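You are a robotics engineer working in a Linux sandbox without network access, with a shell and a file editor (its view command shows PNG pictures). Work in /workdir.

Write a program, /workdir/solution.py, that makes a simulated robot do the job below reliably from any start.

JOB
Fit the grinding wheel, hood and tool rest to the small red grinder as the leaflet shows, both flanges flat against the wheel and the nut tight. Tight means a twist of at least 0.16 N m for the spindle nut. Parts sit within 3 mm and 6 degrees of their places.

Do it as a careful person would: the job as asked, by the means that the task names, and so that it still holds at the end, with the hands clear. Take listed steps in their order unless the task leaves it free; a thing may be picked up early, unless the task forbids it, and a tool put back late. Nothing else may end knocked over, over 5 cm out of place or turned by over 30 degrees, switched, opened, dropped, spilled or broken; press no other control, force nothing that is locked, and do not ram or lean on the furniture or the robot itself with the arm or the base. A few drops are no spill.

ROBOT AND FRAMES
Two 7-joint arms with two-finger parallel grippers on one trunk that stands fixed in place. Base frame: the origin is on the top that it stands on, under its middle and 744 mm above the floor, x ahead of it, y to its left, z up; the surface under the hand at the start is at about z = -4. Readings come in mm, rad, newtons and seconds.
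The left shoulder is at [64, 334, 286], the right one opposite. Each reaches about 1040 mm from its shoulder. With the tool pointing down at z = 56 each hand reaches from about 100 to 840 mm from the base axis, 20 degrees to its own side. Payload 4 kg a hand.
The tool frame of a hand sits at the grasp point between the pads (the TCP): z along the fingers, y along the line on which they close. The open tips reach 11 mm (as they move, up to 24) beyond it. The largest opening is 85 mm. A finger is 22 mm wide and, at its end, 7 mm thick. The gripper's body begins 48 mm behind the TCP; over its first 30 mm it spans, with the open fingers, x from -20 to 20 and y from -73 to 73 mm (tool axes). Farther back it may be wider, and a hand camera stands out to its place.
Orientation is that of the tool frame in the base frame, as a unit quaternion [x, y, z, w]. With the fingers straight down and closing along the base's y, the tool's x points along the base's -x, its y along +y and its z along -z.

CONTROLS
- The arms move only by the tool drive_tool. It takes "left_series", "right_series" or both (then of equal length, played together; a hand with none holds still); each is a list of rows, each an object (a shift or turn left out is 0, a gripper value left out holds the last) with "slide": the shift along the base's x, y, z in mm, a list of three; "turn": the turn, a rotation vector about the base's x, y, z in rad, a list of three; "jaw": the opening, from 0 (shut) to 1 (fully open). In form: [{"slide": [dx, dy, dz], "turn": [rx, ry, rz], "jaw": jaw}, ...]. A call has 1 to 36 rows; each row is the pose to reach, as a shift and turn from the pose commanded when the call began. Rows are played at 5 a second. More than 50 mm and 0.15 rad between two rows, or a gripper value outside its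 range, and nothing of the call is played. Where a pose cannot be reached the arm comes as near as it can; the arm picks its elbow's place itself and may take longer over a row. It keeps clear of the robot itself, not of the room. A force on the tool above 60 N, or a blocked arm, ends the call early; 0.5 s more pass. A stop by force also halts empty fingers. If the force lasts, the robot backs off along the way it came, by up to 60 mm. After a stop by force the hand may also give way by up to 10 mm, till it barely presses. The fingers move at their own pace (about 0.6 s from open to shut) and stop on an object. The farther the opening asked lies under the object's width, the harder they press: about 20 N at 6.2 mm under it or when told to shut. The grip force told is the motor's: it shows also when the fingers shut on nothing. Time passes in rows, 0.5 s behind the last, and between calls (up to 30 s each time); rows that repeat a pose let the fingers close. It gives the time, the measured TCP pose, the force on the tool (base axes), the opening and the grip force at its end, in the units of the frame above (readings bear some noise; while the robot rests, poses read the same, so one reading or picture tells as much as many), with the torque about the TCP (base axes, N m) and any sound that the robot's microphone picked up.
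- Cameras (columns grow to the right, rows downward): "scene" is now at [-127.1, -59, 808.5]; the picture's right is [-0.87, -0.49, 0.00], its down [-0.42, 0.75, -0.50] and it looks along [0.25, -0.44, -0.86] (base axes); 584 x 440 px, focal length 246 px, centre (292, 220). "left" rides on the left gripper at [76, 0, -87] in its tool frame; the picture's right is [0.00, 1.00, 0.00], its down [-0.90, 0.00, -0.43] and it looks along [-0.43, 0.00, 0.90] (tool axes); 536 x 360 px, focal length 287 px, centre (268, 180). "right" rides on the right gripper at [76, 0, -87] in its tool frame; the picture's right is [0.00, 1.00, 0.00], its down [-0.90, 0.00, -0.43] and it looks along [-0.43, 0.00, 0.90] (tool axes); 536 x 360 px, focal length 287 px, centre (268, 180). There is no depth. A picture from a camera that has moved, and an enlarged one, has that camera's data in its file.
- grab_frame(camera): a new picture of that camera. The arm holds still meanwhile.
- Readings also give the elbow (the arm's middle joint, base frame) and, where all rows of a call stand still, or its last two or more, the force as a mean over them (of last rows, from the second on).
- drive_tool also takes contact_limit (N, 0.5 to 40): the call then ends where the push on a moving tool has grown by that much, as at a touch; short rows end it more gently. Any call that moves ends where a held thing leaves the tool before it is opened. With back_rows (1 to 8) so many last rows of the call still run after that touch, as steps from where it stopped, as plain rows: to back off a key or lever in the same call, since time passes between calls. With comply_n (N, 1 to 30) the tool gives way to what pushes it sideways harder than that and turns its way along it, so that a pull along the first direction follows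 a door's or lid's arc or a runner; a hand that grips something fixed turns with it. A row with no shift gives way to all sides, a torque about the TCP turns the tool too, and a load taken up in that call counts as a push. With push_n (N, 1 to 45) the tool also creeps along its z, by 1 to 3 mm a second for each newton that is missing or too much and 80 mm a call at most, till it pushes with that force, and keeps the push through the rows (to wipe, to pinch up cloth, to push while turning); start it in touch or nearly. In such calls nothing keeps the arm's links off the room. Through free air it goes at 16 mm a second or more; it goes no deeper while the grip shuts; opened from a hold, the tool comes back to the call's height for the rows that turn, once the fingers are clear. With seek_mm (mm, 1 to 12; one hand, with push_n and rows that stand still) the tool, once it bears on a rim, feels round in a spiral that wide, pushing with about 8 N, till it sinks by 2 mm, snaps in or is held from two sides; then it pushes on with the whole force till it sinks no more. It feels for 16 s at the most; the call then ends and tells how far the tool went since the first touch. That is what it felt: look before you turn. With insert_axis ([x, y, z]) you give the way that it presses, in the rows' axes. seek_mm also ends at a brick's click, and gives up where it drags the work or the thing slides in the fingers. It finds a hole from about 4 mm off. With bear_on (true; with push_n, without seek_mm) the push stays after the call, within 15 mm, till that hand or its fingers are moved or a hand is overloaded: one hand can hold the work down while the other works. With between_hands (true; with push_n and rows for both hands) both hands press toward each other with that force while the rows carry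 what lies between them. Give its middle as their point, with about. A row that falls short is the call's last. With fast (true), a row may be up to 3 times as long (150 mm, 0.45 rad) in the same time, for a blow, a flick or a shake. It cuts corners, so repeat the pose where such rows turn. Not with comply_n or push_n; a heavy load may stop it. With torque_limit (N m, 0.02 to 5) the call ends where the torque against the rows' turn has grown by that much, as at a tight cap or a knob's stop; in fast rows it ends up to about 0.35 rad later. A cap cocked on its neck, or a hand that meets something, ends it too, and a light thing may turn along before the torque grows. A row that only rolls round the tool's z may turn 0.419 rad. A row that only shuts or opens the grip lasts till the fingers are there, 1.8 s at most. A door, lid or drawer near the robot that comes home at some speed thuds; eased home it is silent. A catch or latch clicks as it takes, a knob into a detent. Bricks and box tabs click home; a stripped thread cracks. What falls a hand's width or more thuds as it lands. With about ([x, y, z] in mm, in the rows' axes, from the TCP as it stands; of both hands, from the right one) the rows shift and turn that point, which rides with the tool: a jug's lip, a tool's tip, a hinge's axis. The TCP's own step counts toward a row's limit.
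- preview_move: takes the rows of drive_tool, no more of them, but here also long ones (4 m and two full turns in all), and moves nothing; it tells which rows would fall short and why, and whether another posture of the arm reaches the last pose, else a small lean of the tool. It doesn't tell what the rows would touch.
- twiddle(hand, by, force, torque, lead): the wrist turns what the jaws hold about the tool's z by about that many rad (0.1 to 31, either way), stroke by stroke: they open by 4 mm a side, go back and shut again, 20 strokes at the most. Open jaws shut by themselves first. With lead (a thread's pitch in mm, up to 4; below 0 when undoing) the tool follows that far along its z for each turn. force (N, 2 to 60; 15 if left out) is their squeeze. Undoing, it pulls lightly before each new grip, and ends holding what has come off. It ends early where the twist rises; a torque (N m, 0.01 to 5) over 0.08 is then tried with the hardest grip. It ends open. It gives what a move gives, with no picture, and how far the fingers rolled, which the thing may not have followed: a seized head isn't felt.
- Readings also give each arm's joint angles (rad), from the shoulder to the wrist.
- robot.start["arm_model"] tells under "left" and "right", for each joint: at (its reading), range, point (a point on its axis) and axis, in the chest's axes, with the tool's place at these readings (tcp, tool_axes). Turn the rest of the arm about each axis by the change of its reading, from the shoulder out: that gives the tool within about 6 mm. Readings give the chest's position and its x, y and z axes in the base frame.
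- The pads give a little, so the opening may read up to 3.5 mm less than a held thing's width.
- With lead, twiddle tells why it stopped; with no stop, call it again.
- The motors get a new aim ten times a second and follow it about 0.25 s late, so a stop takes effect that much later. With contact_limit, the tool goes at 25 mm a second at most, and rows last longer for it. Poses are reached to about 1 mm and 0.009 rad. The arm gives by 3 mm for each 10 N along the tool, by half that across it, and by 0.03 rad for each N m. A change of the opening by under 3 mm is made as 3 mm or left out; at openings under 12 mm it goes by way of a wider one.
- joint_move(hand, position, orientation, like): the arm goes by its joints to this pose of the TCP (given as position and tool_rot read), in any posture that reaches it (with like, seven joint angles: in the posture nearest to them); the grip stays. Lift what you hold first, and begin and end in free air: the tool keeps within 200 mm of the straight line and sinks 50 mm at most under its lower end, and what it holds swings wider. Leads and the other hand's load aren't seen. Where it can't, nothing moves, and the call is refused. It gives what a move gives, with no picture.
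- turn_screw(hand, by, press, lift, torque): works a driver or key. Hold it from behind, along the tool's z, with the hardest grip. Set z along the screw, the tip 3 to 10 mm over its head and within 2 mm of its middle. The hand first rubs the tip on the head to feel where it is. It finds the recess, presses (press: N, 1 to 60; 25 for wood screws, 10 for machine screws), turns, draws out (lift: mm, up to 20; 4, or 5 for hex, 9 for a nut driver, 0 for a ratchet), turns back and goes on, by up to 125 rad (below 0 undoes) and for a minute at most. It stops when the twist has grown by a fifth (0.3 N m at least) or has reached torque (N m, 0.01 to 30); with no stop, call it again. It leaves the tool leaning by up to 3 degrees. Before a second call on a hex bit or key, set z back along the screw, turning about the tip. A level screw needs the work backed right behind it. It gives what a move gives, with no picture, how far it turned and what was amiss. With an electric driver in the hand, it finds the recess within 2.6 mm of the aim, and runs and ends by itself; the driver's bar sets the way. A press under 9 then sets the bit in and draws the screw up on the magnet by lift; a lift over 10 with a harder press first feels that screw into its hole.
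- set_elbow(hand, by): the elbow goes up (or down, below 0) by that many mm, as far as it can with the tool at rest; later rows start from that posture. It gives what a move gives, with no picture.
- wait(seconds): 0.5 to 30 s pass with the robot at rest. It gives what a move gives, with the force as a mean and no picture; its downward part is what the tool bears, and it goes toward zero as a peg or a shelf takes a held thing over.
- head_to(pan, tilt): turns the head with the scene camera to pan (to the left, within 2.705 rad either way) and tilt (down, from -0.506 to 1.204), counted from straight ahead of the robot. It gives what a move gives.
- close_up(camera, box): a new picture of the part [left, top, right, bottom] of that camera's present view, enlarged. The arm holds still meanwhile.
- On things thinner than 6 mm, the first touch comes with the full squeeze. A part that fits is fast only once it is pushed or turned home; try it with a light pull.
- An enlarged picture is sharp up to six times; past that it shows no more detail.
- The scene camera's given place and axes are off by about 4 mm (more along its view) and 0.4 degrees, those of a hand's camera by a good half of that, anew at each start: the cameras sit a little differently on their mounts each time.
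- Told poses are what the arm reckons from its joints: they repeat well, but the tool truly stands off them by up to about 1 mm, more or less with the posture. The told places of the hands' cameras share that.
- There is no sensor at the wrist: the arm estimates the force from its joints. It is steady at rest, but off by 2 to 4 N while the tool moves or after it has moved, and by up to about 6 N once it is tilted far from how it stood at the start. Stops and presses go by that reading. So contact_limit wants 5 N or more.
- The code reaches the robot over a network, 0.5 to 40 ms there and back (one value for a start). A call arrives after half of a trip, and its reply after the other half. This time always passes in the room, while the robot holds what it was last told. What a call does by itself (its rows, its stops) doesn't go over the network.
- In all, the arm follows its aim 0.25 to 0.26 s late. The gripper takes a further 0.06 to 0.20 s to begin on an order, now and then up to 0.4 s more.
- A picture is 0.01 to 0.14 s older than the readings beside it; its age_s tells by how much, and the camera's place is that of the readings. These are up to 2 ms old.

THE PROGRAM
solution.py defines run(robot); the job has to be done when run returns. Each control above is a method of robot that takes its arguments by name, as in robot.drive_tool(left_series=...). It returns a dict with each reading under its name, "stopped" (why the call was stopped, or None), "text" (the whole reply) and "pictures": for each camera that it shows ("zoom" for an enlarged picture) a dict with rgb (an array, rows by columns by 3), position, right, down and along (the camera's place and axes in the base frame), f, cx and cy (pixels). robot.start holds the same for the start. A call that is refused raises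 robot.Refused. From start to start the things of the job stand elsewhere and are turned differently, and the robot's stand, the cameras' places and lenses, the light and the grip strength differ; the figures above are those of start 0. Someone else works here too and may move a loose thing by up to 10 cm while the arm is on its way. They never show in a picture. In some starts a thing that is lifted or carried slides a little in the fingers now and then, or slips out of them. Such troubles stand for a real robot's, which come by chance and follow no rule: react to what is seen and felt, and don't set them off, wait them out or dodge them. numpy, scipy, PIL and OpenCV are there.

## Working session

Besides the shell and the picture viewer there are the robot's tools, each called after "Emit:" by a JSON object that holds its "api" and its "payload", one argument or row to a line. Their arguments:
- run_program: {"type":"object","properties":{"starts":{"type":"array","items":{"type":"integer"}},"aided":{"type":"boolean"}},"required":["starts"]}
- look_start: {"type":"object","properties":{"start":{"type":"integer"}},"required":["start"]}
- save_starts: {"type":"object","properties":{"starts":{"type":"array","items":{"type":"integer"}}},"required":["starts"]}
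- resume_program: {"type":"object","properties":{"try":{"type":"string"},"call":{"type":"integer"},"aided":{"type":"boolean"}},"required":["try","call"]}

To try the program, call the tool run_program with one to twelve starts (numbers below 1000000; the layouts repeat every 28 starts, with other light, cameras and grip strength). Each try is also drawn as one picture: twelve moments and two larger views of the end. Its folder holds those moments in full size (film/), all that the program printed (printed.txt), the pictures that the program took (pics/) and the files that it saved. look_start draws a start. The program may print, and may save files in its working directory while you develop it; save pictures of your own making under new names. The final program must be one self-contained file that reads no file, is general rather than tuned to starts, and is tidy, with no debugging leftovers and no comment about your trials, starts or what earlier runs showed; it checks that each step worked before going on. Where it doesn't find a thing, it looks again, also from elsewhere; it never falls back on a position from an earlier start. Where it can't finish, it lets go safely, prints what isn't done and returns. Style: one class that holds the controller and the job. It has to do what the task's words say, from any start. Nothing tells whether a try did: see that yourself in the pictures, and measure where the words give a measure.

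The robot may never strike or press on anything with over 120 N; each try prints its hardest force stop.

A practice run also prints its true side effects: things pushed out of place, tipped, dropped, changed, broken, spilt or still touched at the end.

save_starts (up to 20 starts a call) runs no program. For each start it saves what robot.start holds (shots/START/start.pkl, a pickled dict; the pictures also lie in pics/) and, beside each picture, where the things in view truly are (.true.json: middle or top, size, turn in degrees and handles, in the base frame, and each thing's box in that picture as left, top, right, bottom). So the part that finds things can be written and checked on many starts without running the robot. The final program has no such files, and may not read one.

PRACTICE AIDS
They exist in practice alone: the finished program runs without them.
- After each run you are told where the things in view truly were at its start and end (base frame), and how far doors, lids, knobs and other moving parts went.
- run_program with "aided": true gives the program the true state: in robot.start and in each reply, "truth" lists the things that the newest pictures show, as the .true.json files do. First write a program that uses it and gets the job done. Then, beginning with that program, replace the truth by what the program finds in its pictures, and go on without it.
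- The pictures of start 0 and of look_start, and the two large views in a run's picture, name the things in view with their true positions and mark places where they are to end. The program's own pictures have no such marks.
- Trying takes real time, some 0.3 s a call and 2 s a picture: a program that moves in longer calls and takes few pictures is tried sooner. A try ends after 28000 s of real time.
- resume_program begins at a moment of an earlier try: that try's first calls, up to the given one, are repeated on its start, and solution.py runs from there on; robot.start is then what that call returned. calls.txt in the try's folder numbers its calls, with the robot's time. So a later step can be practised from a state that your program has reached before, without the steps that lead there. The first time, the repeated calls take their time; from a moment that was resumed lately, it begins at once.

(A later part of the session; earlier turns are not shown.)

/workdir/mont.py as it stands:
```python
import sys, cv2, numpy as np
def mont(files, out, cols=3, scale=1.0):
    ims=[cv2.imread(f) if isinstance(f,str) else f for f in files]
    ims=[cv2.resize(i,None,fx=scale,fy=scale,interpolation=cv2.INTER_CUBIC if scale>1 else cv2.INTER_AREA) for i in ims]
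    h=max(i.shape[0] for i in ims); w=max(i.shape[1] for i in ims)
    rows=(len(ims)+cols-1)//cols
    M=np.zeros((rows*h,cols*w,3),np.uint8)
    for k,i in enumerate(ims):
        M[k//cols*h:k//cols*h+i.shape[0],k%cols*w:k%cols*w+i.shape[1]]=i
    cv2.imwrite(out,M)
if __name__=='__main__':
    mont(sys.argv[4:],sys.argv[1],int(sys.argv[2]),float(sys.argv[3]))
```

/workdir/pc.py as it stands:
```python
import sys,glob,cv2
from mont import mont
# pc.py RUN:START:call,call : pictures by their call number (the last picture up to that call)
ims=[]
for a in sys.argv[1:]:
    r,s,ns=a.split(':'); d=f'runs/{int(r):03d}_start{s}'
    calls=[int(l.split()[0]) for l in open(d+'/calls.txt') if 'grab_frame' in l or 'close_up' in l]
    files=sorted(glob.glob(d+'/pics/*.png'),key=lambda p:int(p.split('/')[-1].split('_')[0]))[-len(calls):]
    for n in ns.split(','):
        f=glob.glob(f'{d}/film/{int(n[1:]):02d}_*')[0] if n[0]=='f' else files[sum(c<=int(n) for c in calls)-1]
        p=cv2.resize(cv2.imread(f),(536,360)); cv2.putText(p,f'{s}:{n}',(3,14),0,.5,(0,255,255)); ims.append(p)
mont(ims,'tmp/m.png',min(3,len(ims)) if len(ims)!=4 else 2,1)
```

```bash
cd /workdir && for s in 251 227; do echo $s; awk '{printf "%s", substr($4,1,1)} NR%50==0{printf " [%d] ", NR}' runs/070_start$s/calls.txt; echo; done; sed -n 92,125p runs/070_start251/calls.txt | tr '\n' ';'; python pc.py 70:251:100,104,112,122,135,142
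```

```text
251
dcdgjdcdgjhgcchgccjdsddgcdsddgcdsddgcdsddgcdsddddd [50] dsddgccdsdddgcdsddgccccccdsdddddgcdsdddgcdsddcdcdd [100] ddddsdjdgccdsddgccccccdsddgcdsddcdcdddddsdddgcdddd [150] dddcdsddcdcdddddsddgcdddddddcdsddcdcdddddsddgcdddd [200] dddcdsddcdcdddddsddgcddddddddccdsddcdcdddddsddgcdd [250] dddddcdsddcdcdddddsddgcddddddddddsddgdcddddddddddd [300] dcddddddddddddcddddddddddddcddddddddddddcddddddddd [350] dddcddddddddddddcddddddddddddcddddddddddddcddddddd [400] dddddcddddddddddddcddddddddddddddddddddddddcdddddd [450] ddddddddddddddddddcddddddddddddddddddddddddcdddddd [500] ddddddddddddddddddcdddddddddddddcdsddcdcdddddsddgc [550] dddddddcdsddcdcdddddsdddgcdddddddcdsddgdc
227
dcdgjdcdgjhgchgcccccjdsddgcdsddgcdsddgcdsddgcdsddd [50] dddsddgcdsddgcdsddgccccccdsddgcdsddgccdsddcdcddddd [100] sddgcdddddddcdsddcdcdddddsdddgcdddddddcdsddcdcdddd [150] dsddgcdddddddcdsddcdcdddddsddgcddddddddccdsddcdcdd [200] dddsddgcdddddddcdsddcdcdddddsddgcddddddddddsddgdcd [250] dddddddddddcddddddddddddcddddddddddddcdddddddddddd [300] cddddddddddddcddddddddddddcddddddddddddcdddddddddd [350] ddcddddddddddddcddddddddddddddddddddddddcddddddddd [400] dddddddddddddddcddddddddddddddddddddddddcddddddddd [450] ddddddddddddddddddddddddddddcddddddddddddddddddddd [500] dddddddddddddddddcdddddddddddddddddddddddddddddddd [550] ddddddddcdddddddddddddddddddcdsddcdcdddddsdddgcddd [600] ddddcdsddcdcdddddsddgcdddddddcdsddgdc
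92 189.6 s drive_tool;93 191.1 s set_elbow;94 193.6 s drive_tool;95 194.3 s drive_tool;96 194.3 s close_up;97 195.6 s drive_tool;98 195.6 s close_up;99 196.4 s drive_tool;100 197.1 s drive_tool;101 198.5 s drive_tool;102 199.4 s drive_tool;103 200.9 s drive_tool;104 201.8 s drive_tool;105 204.0 s set_elbow;106 205.7 s drive_tool;107 211.1 s joint_move;108 211.8 s drive_tool;109 211.8 s grab_frame;110 215.0 s close_up;111 215.4 s close_up;112 216.6 s drive_tool;113 217.4 s set_elbow;114 219.3 s drive_tool;115 220.0 s drive_tool;116 220.0 s grab_frame;117 221.0 s close_up;118 222.0 s close_up;119 223.0 s close_up;120 224.0 s close_up;121 225.0 s close_up;122 226.1 s close_up;123 228.1 s drive_tool;124 229.3 s set_elbow;125 231.0 s drive_tool;
```

View /workdir/tmp/m.png

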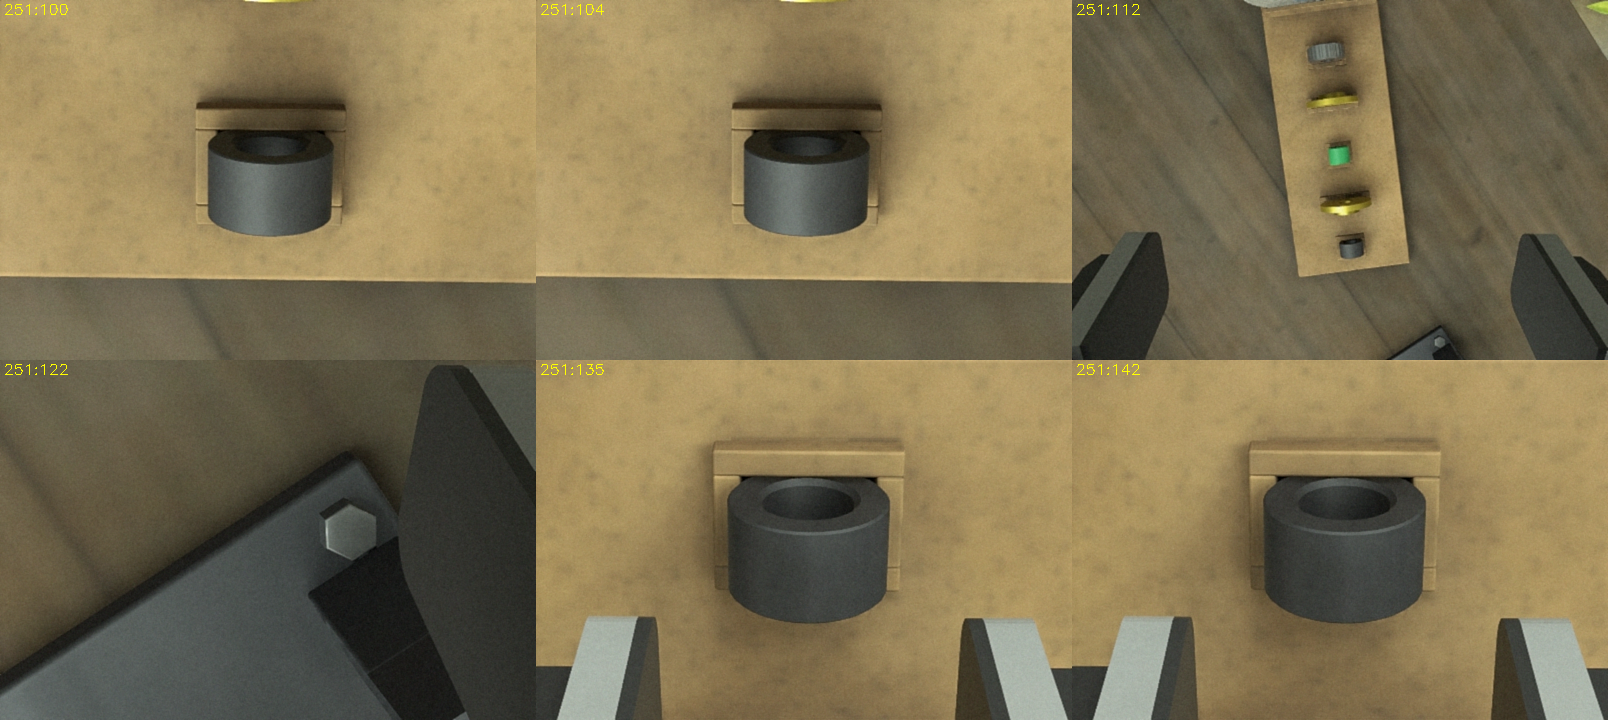

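Emit:
{"api": "run_program", "payload": {
  "starts": [230,233,236,237,238,239,240,241]
}}

```text
start 230: the program ran to its end; ended at 845 s after 599 calls; force stops 0; side effects: none; picture: runs/071_start230/film.png
truly, at the start (base frame, mm): spacer collar middle [83.0, -710.0, 11.0], turned 19.0 degrees; wheel flange middle [96.0, -747.0, 23.0], turned -161.0 degrees; grinding wheel middle [156.0, -920.0, 58.0], turned 19.0 degrees; wheel flange middle [126.0, -835.0, 23.0], turned 19.0 degrees; tool rest middle [334.0, -313.0, 19.0], turned -164.0 degrees; wheel hood middle [182.0, -250.0, 58.0], turned -73.0 degrees; spindle nut middle [139.0, -872.0, 16.0], turned 19.0 degrees; leaflet middle [510.0, -690.0, 122.0], turned -85.0 degrees; leaflet middle [551.0, 242.0, 122.0], turned -88.0 degrees; burnt clutch shoe middle [362.0, -2.0, 1.0], turned -88.0 degrees; burnt clutch shoe middle [365.0, -79.0, 1.0], turned 99.0 degrees; relined clutch shoe middle [360.0, 72.0, 1.0], turned -101.0 degrees; knurled nut middle [366.0, 144.0, -2.0], turned -88.0 degrees
truly, at the end (base frame, mm): spacer collar middle [281.0, -591.0, 84.0], turned 2.0 degrees; grinding wheel middle [282.0, -614.0, 83.0], turned 2.0 degrees; tool rest middle [207.0, -617.0, 60.0], turned -88.0 degrees; wheel hood middle [301.0, -613.0, 90.0], turned -88.0 degrees; spindle nut middle [283.0, -637.0, 84.0], turned -178.0 degrees; leaflet middle [510.0, -690.0, 122.0], turned -85.0 degrees; wheel rack middle [121.0, -819.0, 6.0], turned -71.0 degrees; peg holder middle [251.0, -282.0, 7.0], turned -73.0 degrees

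start 233: the program ran to its end; ended at 846 s after 598 calls; force stops 0; side effects: none; picture: runs/071_start233/film.png
truly, at the start (base frame, mm): wheel flange middle [189.0, -35.0, 27.0], turned 152.0 degrees; grinding wheel middle [103.0, -200.0, 63.0], turned -28.0 degrees; tool rest middle [566.0, 298.0, 23.0], turned 112.0 degrees; wheel hood middle [499.0, 482.0, 63.0], turned -159.0 degrees; spindle nut middle [127.0, -154.0, 20.0], turned -28.0 degrees; leaflet middle [547.0, 23.0, 118.0], turned -122.0 degrees; peg holder middle [471.0, 409.0, 11.0], turned -159.0 degrees; wheel rack middle [153.0, -104.0, 10.0], turned -118.0 degrees
truly, at the end (base frame, mm): spacer collar middle [292.0, 135.0, 89.0], turned -41.0 degrees; grinding wheel middle [277.0, 117.0, 88.0], turned -41.0 degrees; wheel flange middle [269.0, 107.0, 89.0], turned -41.0 degrees; tool rest middle [218.0, 167.0, 65.0], turned -131.0 degrees; wheel hood middle [292.0, 104.0, 96.0], turned -131.0 degrees; spindle nut middle [261.0, 99.0, 90.0], turned -41.0 degrees; leaflet middle [547.0, 23.0, 118.0], turned -122.0 degrees; wheel rack middle [153.0, -104.0, 10.0], turned -118.0 degrees; peg holder middle [471.0, 409.0, 11.0], turned -159.0 degrees

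start 236: the program ran to its end; ended at 852 s after 577 calls; force stops 0; side effects: none; picture: runs/071_start236/film.png
truly, at the start (base frame, mm): spacer collar middle [265.0, 46.0, 20.0], turned -24.0 degrees; wheel flange middle [248.0, 9.0, 32.0], turned 156.0 degrees; grinding wheel middle [170.0, -163.0, 69.0], turned -24.0 degrees; wheel flange middle [209.0, -78.0, 32.0], turned -24.0 degrees; tool rest middle [313.0, 488.0, 38.0], turned -124.0 degrees; spindle nut middle [192.0, -115.0, 25.0], turned -24.0 degrees; leaflet middle [498.0, 151.0, 130.0], turned -93.0 degrees; wheel rack middle [216.0, -63.0, 15.0], turned -114.0 degrees; peg holder middle [269.0, 505.0, 16.0], turned -51.0 degrees
truly, at the end (base frame, mm): spacer collar middle [199.0, 167.0, 95.0], turned 1.0 degrees; grinding wheel middle [200.0, 143.0, 94.0], turned 2.0 degrees; wheel flange middle [200.0, 130.0, 95.0], turned 2.0 degrees; tool rest middle [122.0, 141.0, 71.0], turned -88.0 degrees; wheel hood middle [220.0, 143.0, 102.0], turned -89.0 degrees; spindle nut middle [201.0, 119.0, 96.0], turned 1.0 degrees; leaflet middle [498.0, 151.0, 130.0], turned -93.0 degrees; wheel rack middle [216.0, -63.0, 15.0], turned -114.0 degrees

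start 237: the program ran to its end; ended at 794 s after 530 calls; force stops 0; side effects: none; picture: runs/071_start237/film.png
truly, at the start (base frame, mm): spacer collar middle [191.0, -4.0, 15.0], turned 11.0 degrees; wheel flange middle [199.0, -44.0, 27.0], turned -169.0 degrees; reducing bush middle [208.0, -89.0, 13.0], turned 11.0 degrees; grinding wheel middle [237.0, -232.0, 64.0], turned 11.0 degrees; wheel flange middle [218.0, -139.0, 27.0], turned 11.0 degrees; tool rest middle [377.0, 493.0, 23.0], turned -101.0 degrees; wheel hood middle [149.0, 570.0, 64.0], turned -95.0 degrees; spindle nut middle [226.0, -180.0, 20.0], turned 11.0 degrees; leaflet middle [541.0, 115.0, 123.0], turned -90.0 degrees; peg holder middle [204.0, 512.0, 11.0], turned -95.0 degrees; wheel rack middle [215.0, -122.0, 10.0], turned -79.0 degrees; burnt clutch shoe middle [295.0, 678.0, 4.0], turned -77.0 degrees
truly, at the end (base frame, mm): spacer collar middle [244.0, 156.0, 91.0], turned 6.0 degrees; grinding wheel middle [247.0, 132.0, 90.0], turned 5.0 degrees; wheel flange middle [248.0, 119.0, 91.0], turned 6.0 degrees; tool rest middle [168.0, 123.0, 66.0], turned -84.0 degrees; wheel hood middle [267.0, 133.0, 98.0], turned -84.0 degrees; spindle nut middle [250.0, 108.0, 91.0], turned 6.0 degrees; leaflet middle [541.0, 115.0, 123.0], turned -90.0 degrees; wheel rack middle [215.0, -122.0, 10.0], turned -79.0 degrees

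start 238: the program ran to its end; ended at 953 s after 632 calls; force stops 0; side effects: none; picture: runs/071_start238/film.png
truly, at the start (base frame, mm): spacer collar middle [248.0, -303.0, 20.0], turned 15.0 degrees; wheel flange middle [259.0, -344.0, 32.0], turned -165.0 degrees; reducing bush middle [271.0, -389.0, 18.0], turned 15.0 degrees; grinding wheel middle [311.0, -533.0, 71.0], turned 15.0 degrees; wheel flange middle [285.0, -440.0, 32.0], turned 15.0 degrees; tool rest middle [342.0, 131.0, 28.0], turned 16.0 degrees; wheel hood middle [120.0, 192.0, 70.0], turned -67.0 degrees; spindle nut middle [296.0, -480.0, 25.0], turned 15.0 degrees; leaflet middle [510.0, -137.0, 139.0], turned -82.0 degrees; wheel rack middle [281.0, -423.0, 15.0], turned -75.0 degrees
truly, at the end (base frame, mm): spacer collar middle [212.0, -155.0, 98.0], turned 1.0 degrees; wheel flange middle [213.0, -167.0, 98.0], turned -178.0 degrees; grinding wheel middle [213.0, -180.0, 97.0], turned 2.0 degrees; tool rest middle [131.0, -181.0, 73.0], turned -89.0 degrees; wheel hood middle [234.0, -179.0, 105.0], turned -89.0 degrees; spindle nut middle [213.0, -204.0, 98.0], turned 1.0 degrees; leaflet middle [510.0, -137.0, 139.0], turned -82.0 degrees; wheel rack middle [281.0, -423.0, 15.0], turned -75.0 degrees; peg holder middle [198.0, 166.0, 16.0], turned -66.0 degrees
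the inner flange is not where it should be
the tool rest is not where it should be

start 239: the program ran to its end; ended at 825 s after 576 calls; force stops 0; side effects: none; picture: runs/071_start239/film.png
truly, at the start (base frame, mm): spacer collar middle [113.0, -633.0, 14.0], turned -34.0 degrees; wheel flange middle [91.0, -667.0, 25.0], turned 146.0 degrees; grinding wheel middle [-15.0, -824.0, 62.0], turned -34.0 degrees; wheel flange middle [37.0, -746.0, 25.0], turned -34.0 degrees; tool rest middle [397.0, -311.0, 21.0], turned -119.0 degrees; wheel hood middle [152.0, -121.0, 62.0], turned -84.0 degrees; spindle nut middle [14.0, -780.0, 19.0], turned -34.0 degrees; leaflet middle [466.0, -688.0, 128.0], turned -88.0 degrees; burnt clutch shoe middle [319.0, -36.0, 4.0], turned -87.0 degrees; burnt clutch shoe middle [325.0, 38.0, 10.0], turned -4.0 degrees; leaflet middle [541.0, 259.0, 128.0], turned -94.0 degrees; relined clutch shoe middle [331.0, 112.0, 3.0], turned -107.0 degrees; knurled nut middle [346.0, 183.0, -1.0], turned -94.0 degrees
truly, at the end (base frame, mm): spacer collar middle [177.0, -540.0, 89.0], turned -4.0 degrees; grinding wheel middle [175.0, -563.0, 88.0], turned -4.0 degrees; tool rest middle [97.0, -557.0, 65.0], turned -94.0 degrees; wheel hood middle [195.0, -565.0, 96.0], turned -94.0 degrees; spindle nut middle [173.0, -587.0, 89.0], turned -4.0 degrees; leaflet middle [466.0, -688.0, 128.0], turned -88.0 degrees; wheel rack middle [47.0, -732.0, 9.0], turned -124.0 degrees

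start 240: the program ran to its end; ended at 748 s after 529 calls; force stops 0; side effects: none; picture: runs/071_start240/film.png
truly, at the start (base frame, mm): spacer collar middle [438.0, -104.0, 17.0], turned -28.0 degrees; wheel flange middle [419.0, -139.0, 29.0], turned 152.0 degrees; reducing bush middle [398.0, -178.0, 16.0], turned -28.0 degrees; grinding wheel middle [332.0, -303.0, 65.0], turned -28.0 degrees; wheel flange middle [375.0, -222.0, 29.0], turned -28.0 degrees; tool rest middle [338.0, 352.0, 34.0], turned -18.0 degrees; wheel hood middle [252.0, 396.0, 65.0], turned -87.0 degrees; spindle nut middle [356.0, -257.0, 22.0], turned -28.0 degrees; wheel rack middle [383.0, -207.0, 12.0], turned -118.0 degrees; leaflet middle [619.0, 64.0, 129.0], turned -84.0 degrees
truly, at the end (base frame, mm): spacer collar middle [300.0, 65.0, 91.0], turned 2.0 degrees; grinding wheel middle [300.0, 42.0, 90.0], turned 2.0 degrees; wheel flange middle [301.0, 29.0, 91.0], turned 2.0 degrees; tool rest middle [224.0, 39.0, 67.0], turned -88.0 degrees; wheel hood middle [320.0, 42.0, 98.0], turned -88.0 degrees; spindle nut middle [301.0, 18.0, 91.0], turned -178.0 degrees; wheel rack middle [383.0, -207.0, 12.0], turned -118.0 degrees; leaflet middle [619.0, 64.0, 129.0], turned -84.0 degrees; peg holder middle [312.0, 348.0, 13.0], turned -87.0 degrees

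start 241: the program ran to its end; ended at 926 s after 661 calls; force stops 0; side effects: none; picture: runs/071_start241/film.png
truly, at the start (base frame, mm): spacer collar middle [234.0, 40.0, 15.0], turned -32.0 degrees; wheel flange middle [211.0, 5.0, 27.0], turned 148.0 degrees; reducing bush middle [186.0, -34.0, 13.0], turned -32.0 degrees; grinding wheel middle [107.0, -159.0, 65.0], turned -32.0 degrees; wheel flange middle [158.0, -78.0, 27.0], turned -32.0 degrees; tool rest middle [518.0, 294.0, 23.0], turned -59.0 degrees; wheel hood middle [413.0, 545.0, 65.0], turned -117.0 degrees; spindle nut middle [136.0, -113.0, 20.0], turned -32.0 degrees; leaflet middle [457.0, -86.0, 131.0], turned -131.0 degrees; peg holder middle [442.0, 470.0, 11.0], turned -117.0 degrees; wheel rack middle [168.0, -63.0, 10.0], turned -122.0 degrees
truly, at the end (base frame, mm): spacer collar middle [263.0, 186.0, 92.0], turned -42.0 degrees; grinding wheel middle [246.0, 168.0, 91.0], turned -42.0 degrees; wheel flange middle [238.0, 158.0, 92.0], turned -42.0 degrees; tool rest middle [187.0, 221.0, 67.0], turned -132.0 degrees; wheel hood middle [262.0, 154.0, 99.0], turned -132.0 degrees; spindle nut middle [230.0, 149.0, 92.0], turned 138.0 degrees; wheel rack middle [168.0, -63.0, 10.0], turned -122.0 degrees; leaflet middle [457.0, -86.0, 131.0], turned -131.0 degrees
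the outer flange has slipped
the outer flange has slipped
```

Emit:
{"api": "run_program", "payload": {
  "starts": [242,243,244,245,246,247,248,249]
}}

```text
start 242: the program ran to its end; ended at 858 s after 600 calls; force stops 0; side effects: none; picture: runs/072_start242/film.png
truly, at the start (base frame, mm): spacer collar middle [209.0, 54.0, 18.0], turned 3.0 degrees; wheel flange middle [211.0, 13.0, 30.0], turned -177.0 degrees; reducing bush middle [214.0, -33.0, 17.0], turned 3.0 degrees; grinding wheel middle [222.0, -178.0, 67.0], turned 3.0 degrees; wheel flange middle [217.0, -84.0, 30.0], turned 3.0 degrees; tool rest middle [328.0, 469.0, 26.0], turned -129.0 degrees; wheel hood middle [132.0, 542.0, 67.0], turned -104.0 degrees; spindle nut middle [219.0, -125.0, 23.0], turned 3.0 degrees; leaflet middle [493.0, 175.0, 131.0], turned -97.0 degrees; wheel rack middle [216.0, -67.0, 13.0], turned -87.0 degrees; burnt clutch shoe middle [367.0, 656.0, 8.0], turned -87.0 degrees
truly, at the end (base frame, mm): spacer collar middle [230.0, 150.0, 94.0], turned -4.0 degrees; grinding wheel middle [228.0, 126.0, 93.0], turned -4.0 degrees; wheel flange middle [227.0, 113.0, 94.0], turned -4.0 degrees; tool rest middle [149.0, 131.0, 70.0], turned -94.0 degrees; wheel hood middle [248.0, 125.0, 101.0], turned -94.0 degrees; spindle nut middle [226.0, 102.0, 95.0], turned -4.0 degrees; leaflet middle [493.0, 175.0, 131.0], turned -97.0 degrees; wheel rack middle [216.0, -67.0, 13.0], turned -87.0 degrees

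start 243: the program ran to its end; ended at 1452 s after 810 calls; force stops 0; side effects: none; picture: runs/072_start243/film.png
truly, at the start (base frame, mm): spacer collar middle [172.0, -552.0, 12.0], turned 7.0 degrees; wheel flange middle [177.0, -592.0, 23.0], turned -173.0 degrees; reducing bush middle [182.0, -637.0, 10.0], turned 7.0 degrees; grinding wheel middle [198.0, -777.0, 60.0], turned 7.0 degrees; wheel flange middle [188.0, -686.0, 23.0], turned 7.0 degrees; tool rest middle [215.0, -265.0, 29.0], turned -79.0 degrees; wheel hood middle [145.0, -230.0, 59.0], turned -67.0 degrees; spindle nut middle [192.0, -725.0, 17.0], turned 7.0 degrees; burnt clutch shoe middle [395.0, -14.0, 1.0], turned -79.0 degrees; burnt clutch shoe middle [391.0, 61.0, 1.0], turned -86.0 degrees; relined clutch shoe middle [387.0, 134.0, 1.0], turned -99.0 degrees; leaflet middle [575.0, 309.0, 128.0], turned -86.0 degrees; knurled nut middle [392.0, 207.0, -2.0], turned -86.0 degrees; relined clutch shoe middle [252.0, -24.0, 1.0], turned -90.0 degrees; wheel rack middle [186.0, -669.0, 7.0], turned -83.0 degrees; relined clutch shoe middle [246.0, 50.0, 1.0], turned -81.0 degrees
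truly, at the end (base frame, mm): spacer collar middle [324.0, -531.0, 86.0], turned 4.0 degrees; wheel flange middle [324.0, -542.0, 86.0], turned -176.0 degrees; grinding wheel middle [325.0, -555.0, 85.0], turned 4.0 degrees; tool rest middle [248.0, -560.0, 62.0], turned -86.0 degrees; wheel hood middle [345.0, -554.0, 92.0], turned -86.0 degrees; spindle nut middle [327.0, -578.0, 86.0], turned 4.0 degrees; leaflet middle [583.0, -544.0, 128.0], turned -89.0 degrees; wheel rack middle [186.0, -669.0, 7.0], turned -83.0 degrees; peg holder middle [219.0, -255.0, 8.0], turned -67.0 degrees
the inner flange has slipped
the inner flange has slipped
the inner flange has slipped
the hood has slipped
the hood is not where it should be
the tool rest is not where it should be
the fingers do not get round the tool rest
the fingers do not get round the tool rest
the fingers do not get round the tool rest

start 244: the program ran to its end; ended at 1395 s after 793 calls; force stops 0; side effects: none; picture: runs/072_start244/film.png
truly, at the start (base frame, mm): spacer collar middle [555.0, -459.0, 14.0], turned 46.0 degrees; wheel flange middle [584.0, -488.0, 26.0], turned -134.0 degrees; reducing bush middle [616.0, -519.0, 12.0], turned 46.0 degrees; grinding wheel middle [719.0, -619.0, 62.0], turned 46.0 degrees; wheel flange middle [652.0, -554.0, 26.0], turned 46.0 degrees; tool rest middle [369.0, -161.0, 22.0], turned -83.0 degrees; wheel hood middle [129.0, -163.0, 62.0], turned -35.0 degrees; spindle nut middle [681.0, -583.0, 19.0], turned 46.0 degrees; leaflet middle [771.0, -284.0, 118.0], turned -39.0 degrees; burnt clutch shoe middle [252.0, 70.0, 3.0], turned -45.0 degrees
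truly, at the end (base frame, mm): spacer collar middle [488.0, -397.0, 89.0], turned 38.0 degrees; wheel flange middle [495.0, -406.0, 89.0], turned -142.0 degrees; grinding wheel middle [503.0, -416.0, 88.0], turned 38.0 degrees; tool rest middle [442.0, -465.0, 65.0], turned -52.0 degrees; wheel hood middle [519.0, -404.0, 95.0], turned -52.0 degrees; spindle nut middle [518.0, -435.0, 89.0], turned -142.0 degrees; leaflet middle [771.0, -284.0, 118.0], turned -39.0 degrees; wheel rack middle [641.0, -542.0, 9.0], turned -44.0 degrees
the wheel is not where it should be
the hood has slipped
the hood has slipped
the fingers do not get round the hood
the hood is not where it should be
the hood is not where it should be

start 245: the program ran to its end; ended at 728 s after 505 calls; force stops 0; side effects: none; picture: runs/072_start245/film.png
truly, at the start (base frame, mm): spacer collar middle [125.0, 1.0, 12.0], turned 27.0 degrees; wheel flange middle [144.0, -36.0, 24.0], turned -153.0 degrees; grinding wheel middle [231.0, -207.0, 61.0], turned 27.0 degrees; wheel flange middle [188.0, -123.0, 24.0], turned 27.0 degrees; tool rest middle [368.0, 430.0, 20.0], turned -74.0 degrees; spindle nut middle [207.0, -160.0, 17.0], turned 27.0 degrees; leaflet middle [604.0, 111.0, 130.0], turned -96.0 degrees; peg holder middle [234.0, 501.0, 8.0], turned -71.0 degrees; burnt clutch shoe middle [425.0, 660.0, 1.0], turned 95.0 degrees; wheel rack middle [180.0, -108.0, 7.0], turned -63.0 degrees; relined clutch shoe middle [281.0, 668.0, 1.0], turned -96.0 degrees; burnt clutch shoe middle [429.0, 738.0, 1.0], turned -92.0 degrees; relined clutch shoe middle [284.0, 743.0, 1.0], turned -87.0 degrees
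truly, at the end (base frame, mm): spacer collar middle [299.0, 154.0, 88.0], turned -2.0 degrees; grinding wheel middle [298.0, 129.0, 88.0], turned -2.0 degrees; wheel flange middle [298.0, 117.0, 88.0], turned -2.0 degrees; tool rest middle [218.0, 133.0, 64.0], turned -92.0 degrees; wheel hood middle [318.0, 128.0, 95.0], turned -92.0 degrees; spindle nut middle [297.0, 105.0, 89.0], turned 178.0 degrees; wheel rack middle [180.0, -108.0, 7.0], turned -63.0 degrees; leaflet middle [604.0, 111.0, 130.0], turned -96.0 degrees

start 246: the program ran to its end; ended at 991 s after 659 calls; force stops 0; side effects: none; picture: runs/072_start246/film.png
truly, at the start (base frame, mm): spacer collar middle [236.0, -699.0, 15.0], turned -33.0 degrees; wheel flange middle [214.0, -732.0, 26.0], turned 147.0 degrees; reducing bush middle [190.0, -769.0, 13.0], turned -33.0 degrees; grinding wheel middle [113.0, -885.0, 62.0], turned -33.0 degrees; wheel flange middle [163.0, -810.0, 26.0], turned -33.0 degrees; tool rest middle [200.0, -303.0, 22.0], turned 101.0 degrees; wheel hood middle [335.0, -220.0, 62.0], turned -70.0 degrees; spindle nut middle [142.0, -843.0, 20.0], turned -33.0 degrees; burnt clutch shoe middle [379.0, -70.0, 5.0], turned -87.0 degrees; burnt clutch shoe middle [385.0, 5.0, 5.0], turned -94.0 degrees; relined clutch shoe middle [391.0, 78.0, 4.0], turned -107.0 degrees; peg holder middle [406.0, -249.0, 11.0], turned -70.0 degrees; wheel rack middle [172.0, -796.0, 10.0], turned -123.0 degrees; relined clutch shoe middle [235.0, -61.0, 4.0], turned -98.0 degrees; relined clutch shoe middle [240.0, 14.0, 4.0], turned -89.0 degrees; knurled nut middle [405.0, 149.0, 1.0], turned -94.0 degrees
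truly, at the end (base frame, mm): spacer collar middle [238.0, -572.0, 88.0], turned -4.0 degrees; wheel flange middle [237.0, -583.0, 88.0], turned 176.0 degrees; grinding wheel middle [237.0, -595.0, 87.0], turned -4.0 degrees; wheel hood middle [256.0, -596.0, 94.0], turned -94.0 degrees; spindle nut middle [235.0, -618.0, 88.0], turned -4.0 degrees; leaflet middle [437.0, -608.0, 126.0], turned -95.0 degrees; wheel rack middle [172.0, -796.0, 10.0], turned -123.0 degrees; peg holder middle [406.0, -249.0, 11.0], turned -70.0 degrees
the tool rest is the wrong way round in the fingers

start 247: the program ran to its end; ended at 928 s after 623 calls; force stops 0; side effects: none; picture: runs/072_start247/film.png
truly, at the start (base frame, mm): spacer collar middle [268.0, -480.0, 14.0], turned 0.0 degrees; wheel flange middle [268.0, -520.0, 26.0], turned 180.0 degrees; reducing bush middle [268.0, -565.0, 13.0], turned 0.0 degrees; grinding wheel middle [267.0, -708.0, 63.0], turned 0.0 degrees; wheel flange middle [268.0, -615.0, 26.0], turned 0.0 degrees; tool rest middle [218.0, -100.0, 32.0], turned 49.0 degrees; wheel hood middle [145.0, -42.0, 62.0], turned -86.0 degrees; spindle nut middle [268.0, -655.0, 20.0], turned 0.0 degrees; wheel rack middle [268.0, -599.0, 10.0], turned -90.0 degrees; leaflet middle [528.0, -344.0, 130.0], turned -85.0 degrees; burnt clutch shoe middle [420.0, 104.0, 5.0], turned -89.0 degrees
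truly, at the end (base frame, mm): spacer collar middle [264.0, -395.0, 89.0], turned -6.0 degrees; wheel flange middle [263.0, -406.0, 89.0], turned 174.0 degrees; reducing bush middle [262.0, -418.0, 89.0], turned 174.0 degrees; grinding wheel middle [262.0, -418.0, 88.0], turned 174.0 degrees; wheel flange middle [261.0, -431.0, 89.0], turned -6.0 degrees; tool rest middle [185.0, -410.0, 65.0], turned -96.0 degrees; wheel hood middle [281.0, -420.0, 96.0], turned -96.0 degrees; spindle nut middle [259.0, -442.0, 89.0], turned 174.0 degrees; leaflet middle [528.0, -344.0, 130.0], turned -85.0 degrees; wheel rack middle [268.0, -599.0, 10.0], turned -90.0 degrees; peg holder middle [206.0, -90.0, 10.0], turned -86.0 degrees

start 248: the program ran to its end; ended at 1287 s after 797 calls; force stops 0; side effects: none; picture: runs/072_start248/film.png
truly, at the start (base frame, mm): wheel flange middle [139.0, -771.0, 31.0], turned 176.0 degrees; grinding wheel middle [124.0, -963.0, 68.0], turned -4.0 degrees; wheel flange middle [131.0, -868.0, 31.0], turned -4.0 degrees; tool rest middle [199.0, -263.0, 37.0], turned -128.0 degrees; wheel hood middle [137.0, -158.0, 68.0], turned -74.0 degrees; spindle nut middle [128.0, -909.0, 24.0], turned -4.0 degrees; leaflet middle [418.0, -634.0, 142.0], turned -99.0 degrees; burnt clutch shoe middle [307.0, -67.0, 8.0], turned -86.0 degrees; burnt clutch shoe middle [311.0, 8.0, 8.0], turned -93.0 degrees; relined clutch shoe middle [315.0, 82.0, 8.0], turned -106.0 degrees; leaflet middle [521.0, 234.0, 142.0], turned -93.0 degrees; knurled nut middle [328.0, 153.0, 5.0], turned -93.0 degrees; peg holder middle [209.0, -193.0, 15.0], turned -74.0 degrees
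truly, at the end (base frame, mm): spacer collar middle [177.0, -575.0, 95.0], turned -3.0 degrees; wheel flange middle [176.0, -587.0, 95.0], turned 177.0 degrees; grinding wheel middle [176.0, -599.0, 94.0], turned -3.0 degrees; tool rest middle [97.0, -595.0, 71.0], turned -93.0 degrees; wheel hood middle [196.0, -601.0, 102.0], turned -93.0 degrees; spindle nut middle [175.0, -623.0, 95.0], turned -3.0 degrees; leaflet middle [426.0, -698.0, 142.0], turned -100.0 degrees; wheel rack middle [133.0, -851.0, 14.0], turned -94.0 degrees
the wheel has slipped
the wheel has slipped
the hood has slipped
the tool rest is not where it should be

start 249: the program ran to its end; ended at 693 s after 475 calls; force stops 0; side effects: none; picture: runs/072_start249/film.png
truly, at the start (base frame, mm): spacer collar middle [435.0, -714.0, 12.0], turned -18.0 degrees; wheel flange middle [422.0, -754.0, 24.0], turned 162.0 degrees; reducing bush middle [408.0, -800.0, 10.0], turned -18.0 degrees; grinding wheel middle [363.0, -942.0, 63.0], turned -18.0 degrees; wheel flange middle [392.0, -849.0, 24.0], turned -18.0 degrees; tool rest middle [359.0, -262.0, 20.0], turned -61.0 degrees; wheel hood middle [399.0, -150.0, 62.0], turned -93.0 degrees; burnt clutch shoe middle [379.0, -33.0, 1.0], turned -77.0 degrees; peg holder middle [457.0, -208.0, 8.0], turned -93.0 degrees; burnt clutch shoe middle [371.0, 42.0, 1.0], turned -84.0 degrees; relined clutch shoe middle [364.0, 115.0, 1.0], turned -97.0 degrees; relined clutch shoe middle [235.0, -50.0, 1.0], turned -88.0 degrees; relined clutch shoe middle [227.0, 25.0, 1.0], turned -79.0 degrees; knurled nut middle [366.0, 188.0, -3.0], turned -84.0 degrees
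truly, at the end (base frame, mm): spacer collar middle [330.0, -557.0, 90.0], turned 6.0 degrees; wheel flange middle [331.0, -569.0, 90.0], turned -174.0 degrees; grinding wheel middle [332.0, -582.0, 89.0], turned 6.0 degrees; wheel flange middle [334.0, -595.0, 90.0], turned 6.0 degrees; tool rest middle [251.0, -591.0, 65.0], turned -84.0 degrees; wheel hood middle [353.0, -580.0, 97.0], turned -84.0 degrees; spindle nut middle [335.0, -606.0, 90.0], turned 6.0 degrees; leaflet middle [610.0, -553.0, 133.0], turned -83.0 degrees; wheel rack middle [398.0, -833.0, 7.0], turned -108.0 degrees
```

```bash
cd /workdir; cmp solution.py old/solution_070.py && echo same; for s in 246 248; do echo $s; awk '{printf "%s", substr($4,1,1)} NR%50==0{printf " [%d] ", NR}' runs/072_start$s/calls.txt; echo; done; python pc.py 72:246:652,657,659 72:248:f3,f5,f7,f9,f11,795
```

```text
same
246
dcdgjdcdgjhgchgcccccjdsddgcdsddgcdsddgcdsddgcdsddg [50] cdsddddddsddgcdsddgcdsddgccccccdsdddgcdsdddgccdsdd [100] cdcdddddsddgcdddddddcdsddcdcdddddsddgcdddddddcdsdd [150] cdcdddddsddgcdddddddddcdsddcdcdddddsdddgcddddddddc [200] cdsddcdcdddddsddgcdddddddddcdsddcdcdddddsddgcddddd [250] dddddsddgdcddddddddddddcddddddddddddcddddddddddddc [300] ddddddddddddcddddddddddddcddddddddddddcddddddddddd [350] dcddddddddddddcddddddddddddcddddddddddddcddddddddd [400] dddddddddddddddcddddddddddddddddddddddddcddddddddd [450] dddddddddddddddcddddddddddddddddcdsddcdcdddddsdddg [500] cdddddddcdsddcdcdddddsddddgcddddgcddddgcddddgcdddd [550] gcdsddddddddsddgccccccdsddgcdsddcdcdddddsdddgcdddd [600] ddgcddddddgcddddgcddddddddddcdsddgdsddcdcdddddsddg [650] cdddddddc
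248
dcdgjdcdgjhgcccchgcccccjdsddgcdsddgcccccdsddgccccc [50] dsddgcdsddgcdsddgcdsddddddsddgcccdsddgcdsddgcccccc [100] dsdddgcdsddgccdsddcdcdddddsddgcdddddddcdsddcdcdddd [150] dsddgcdddddddcdsddcdcdddddsddgcdddddddcdsddcdcdddd [200] dsddddddsddgccdsddgcdsdddcdcdddddsdddddsddgcccccds [250] djdgcdsddcdcdddddsddgcddddddddccdsddcdcdddddsddgcd [300] ddddddcdsddcdcdddddsddgcddddddddddsddgdcdddddddddd [350] ddcddddddddddddcddddddddddddcddddddddddddcdddddddd [400] ddddcddddddddddddcddddddddddddcddddddddddddcdddddd [450] ddddddcddddddddddddcddddddddddddcddddddddddddddddd [500] dddddddcddddddddddddddddddddddddcddddddddddddddddd [550] dddddddddddddddddddcddddddddddddddddddddddddcddddd [600] ddddddddddcdsddcdcdddddsdddddsddgccdsddgcdsddcdcdd [650] dddsdddddddsddcdcdddddsddddddddsddcdcdddddsdddgcdd [700] dddddcdsddjjdsddcddddsddgccccccdsddgcdsddcdcddddds [750] dddddddddsddjjdsddcdcdddddsdddgcdddddddcdsddgdc
```

View /workdir/tmp/m.png

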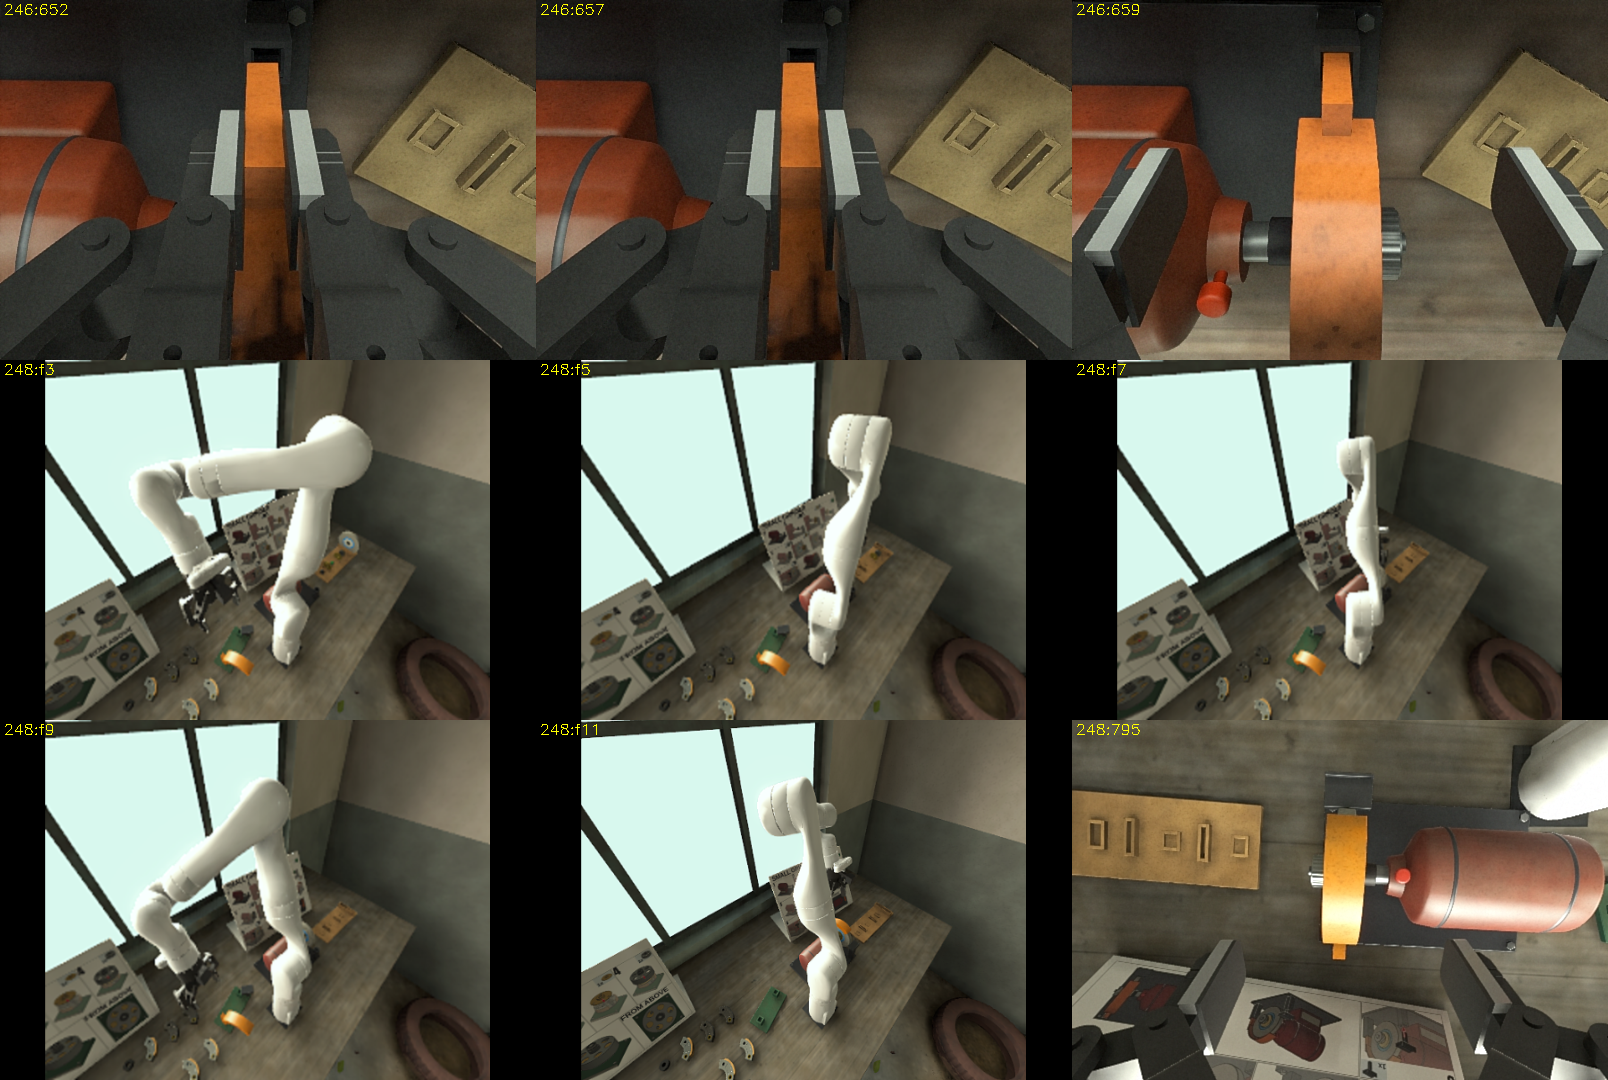

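```bash
cd /workdir && cmp solution.py old/solution_070.py && echo same && python pc.py 72:246:629,634,636,f11; ls; ls runs 2>/dev/null | tail
```

```text
same
__pycache__
base.py
bz.py
dev.py
ed.py
ev.py
ex1.py
ex2.py
fitfing.py
fitgr.py
fithd.py
fitrk.py
hook.py
lay.py
lg.sh
log.txt
mh.py
mk.sh
mont.py
old
ov.py
pc.py
pics
pv.py
rc.py
replay.py
rs.py
runs
rv.py
s3.sh
shots
show.py
sl.py
sm.sh
solution.py
src
start0
t.py
t2.py
tab.py
th.sh
tmp
tr.py
tw.py
tw2.py
071_start240
071_start241
072_start242
072_start243
072_start244
072_start245
072_start246
072_start247
072_start248
072_start249
```

View /workdir/tmp/m.png

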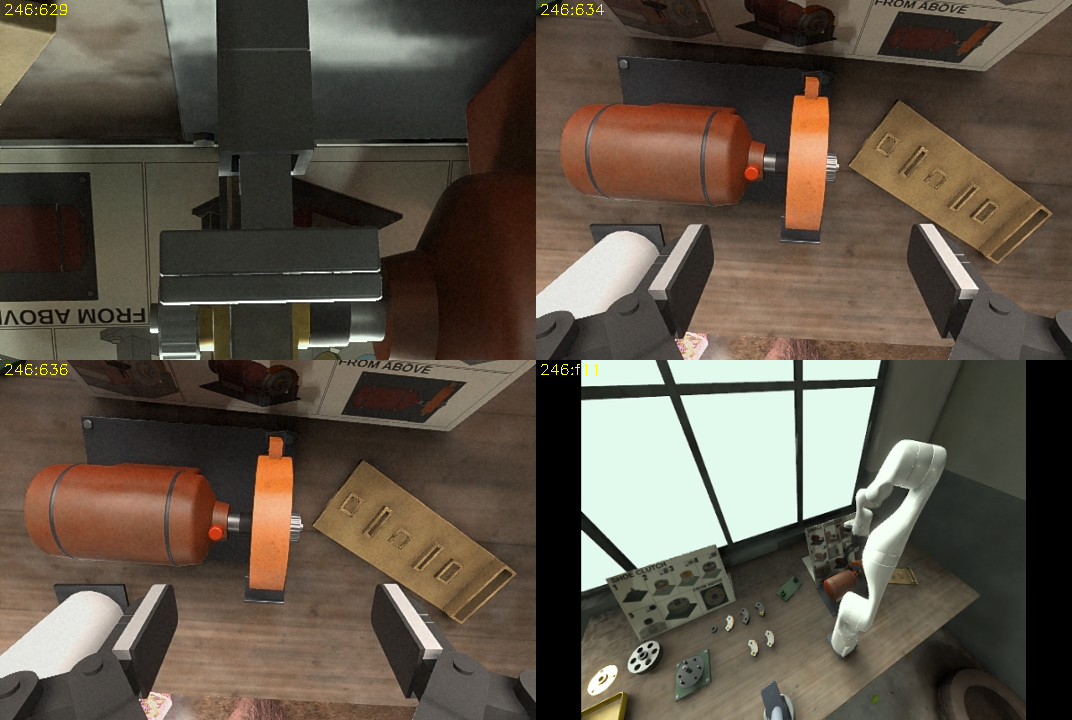

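```bash
cd /workdir && ls runs/072_start246 runs/072_start246/film; cat runs/072_start246/printed.txt | tail -40; tail -15 runs/072_start246/calls.txt | cut -c1-200
```

```text
runs/072_start246:
calls.txt
film
film.png
pics
printed.txt
solution.py

runs/072_start246/film:
00_0s.png
01_36s.png
02_75s.png
03_111s.png
04_163s.png
05_235s.png
06_327s.png
07_451s.png
08_618s.png
09_723s.png
10_844s.png
11_991s.png
the tool rest is the wrong way round in the fingers
645 975.2 s drive_tool
646 976.6 s drive_tool
647 977.4 s set_elbow
648 978.1 s drive_tool
649 979.1 s drive_tool
650 979.1 s grab_frame
651 979.1 s close_up
652 981.4 s drive_tool
653 985.3 s drive_tool
654 986.4 s drive_tool
655 987.1 s drive_tool
656 988.1 s drive_tool
657 989.6 s drive_tool
658 990.9 s drive_tool
659 990.9 s close_up
```

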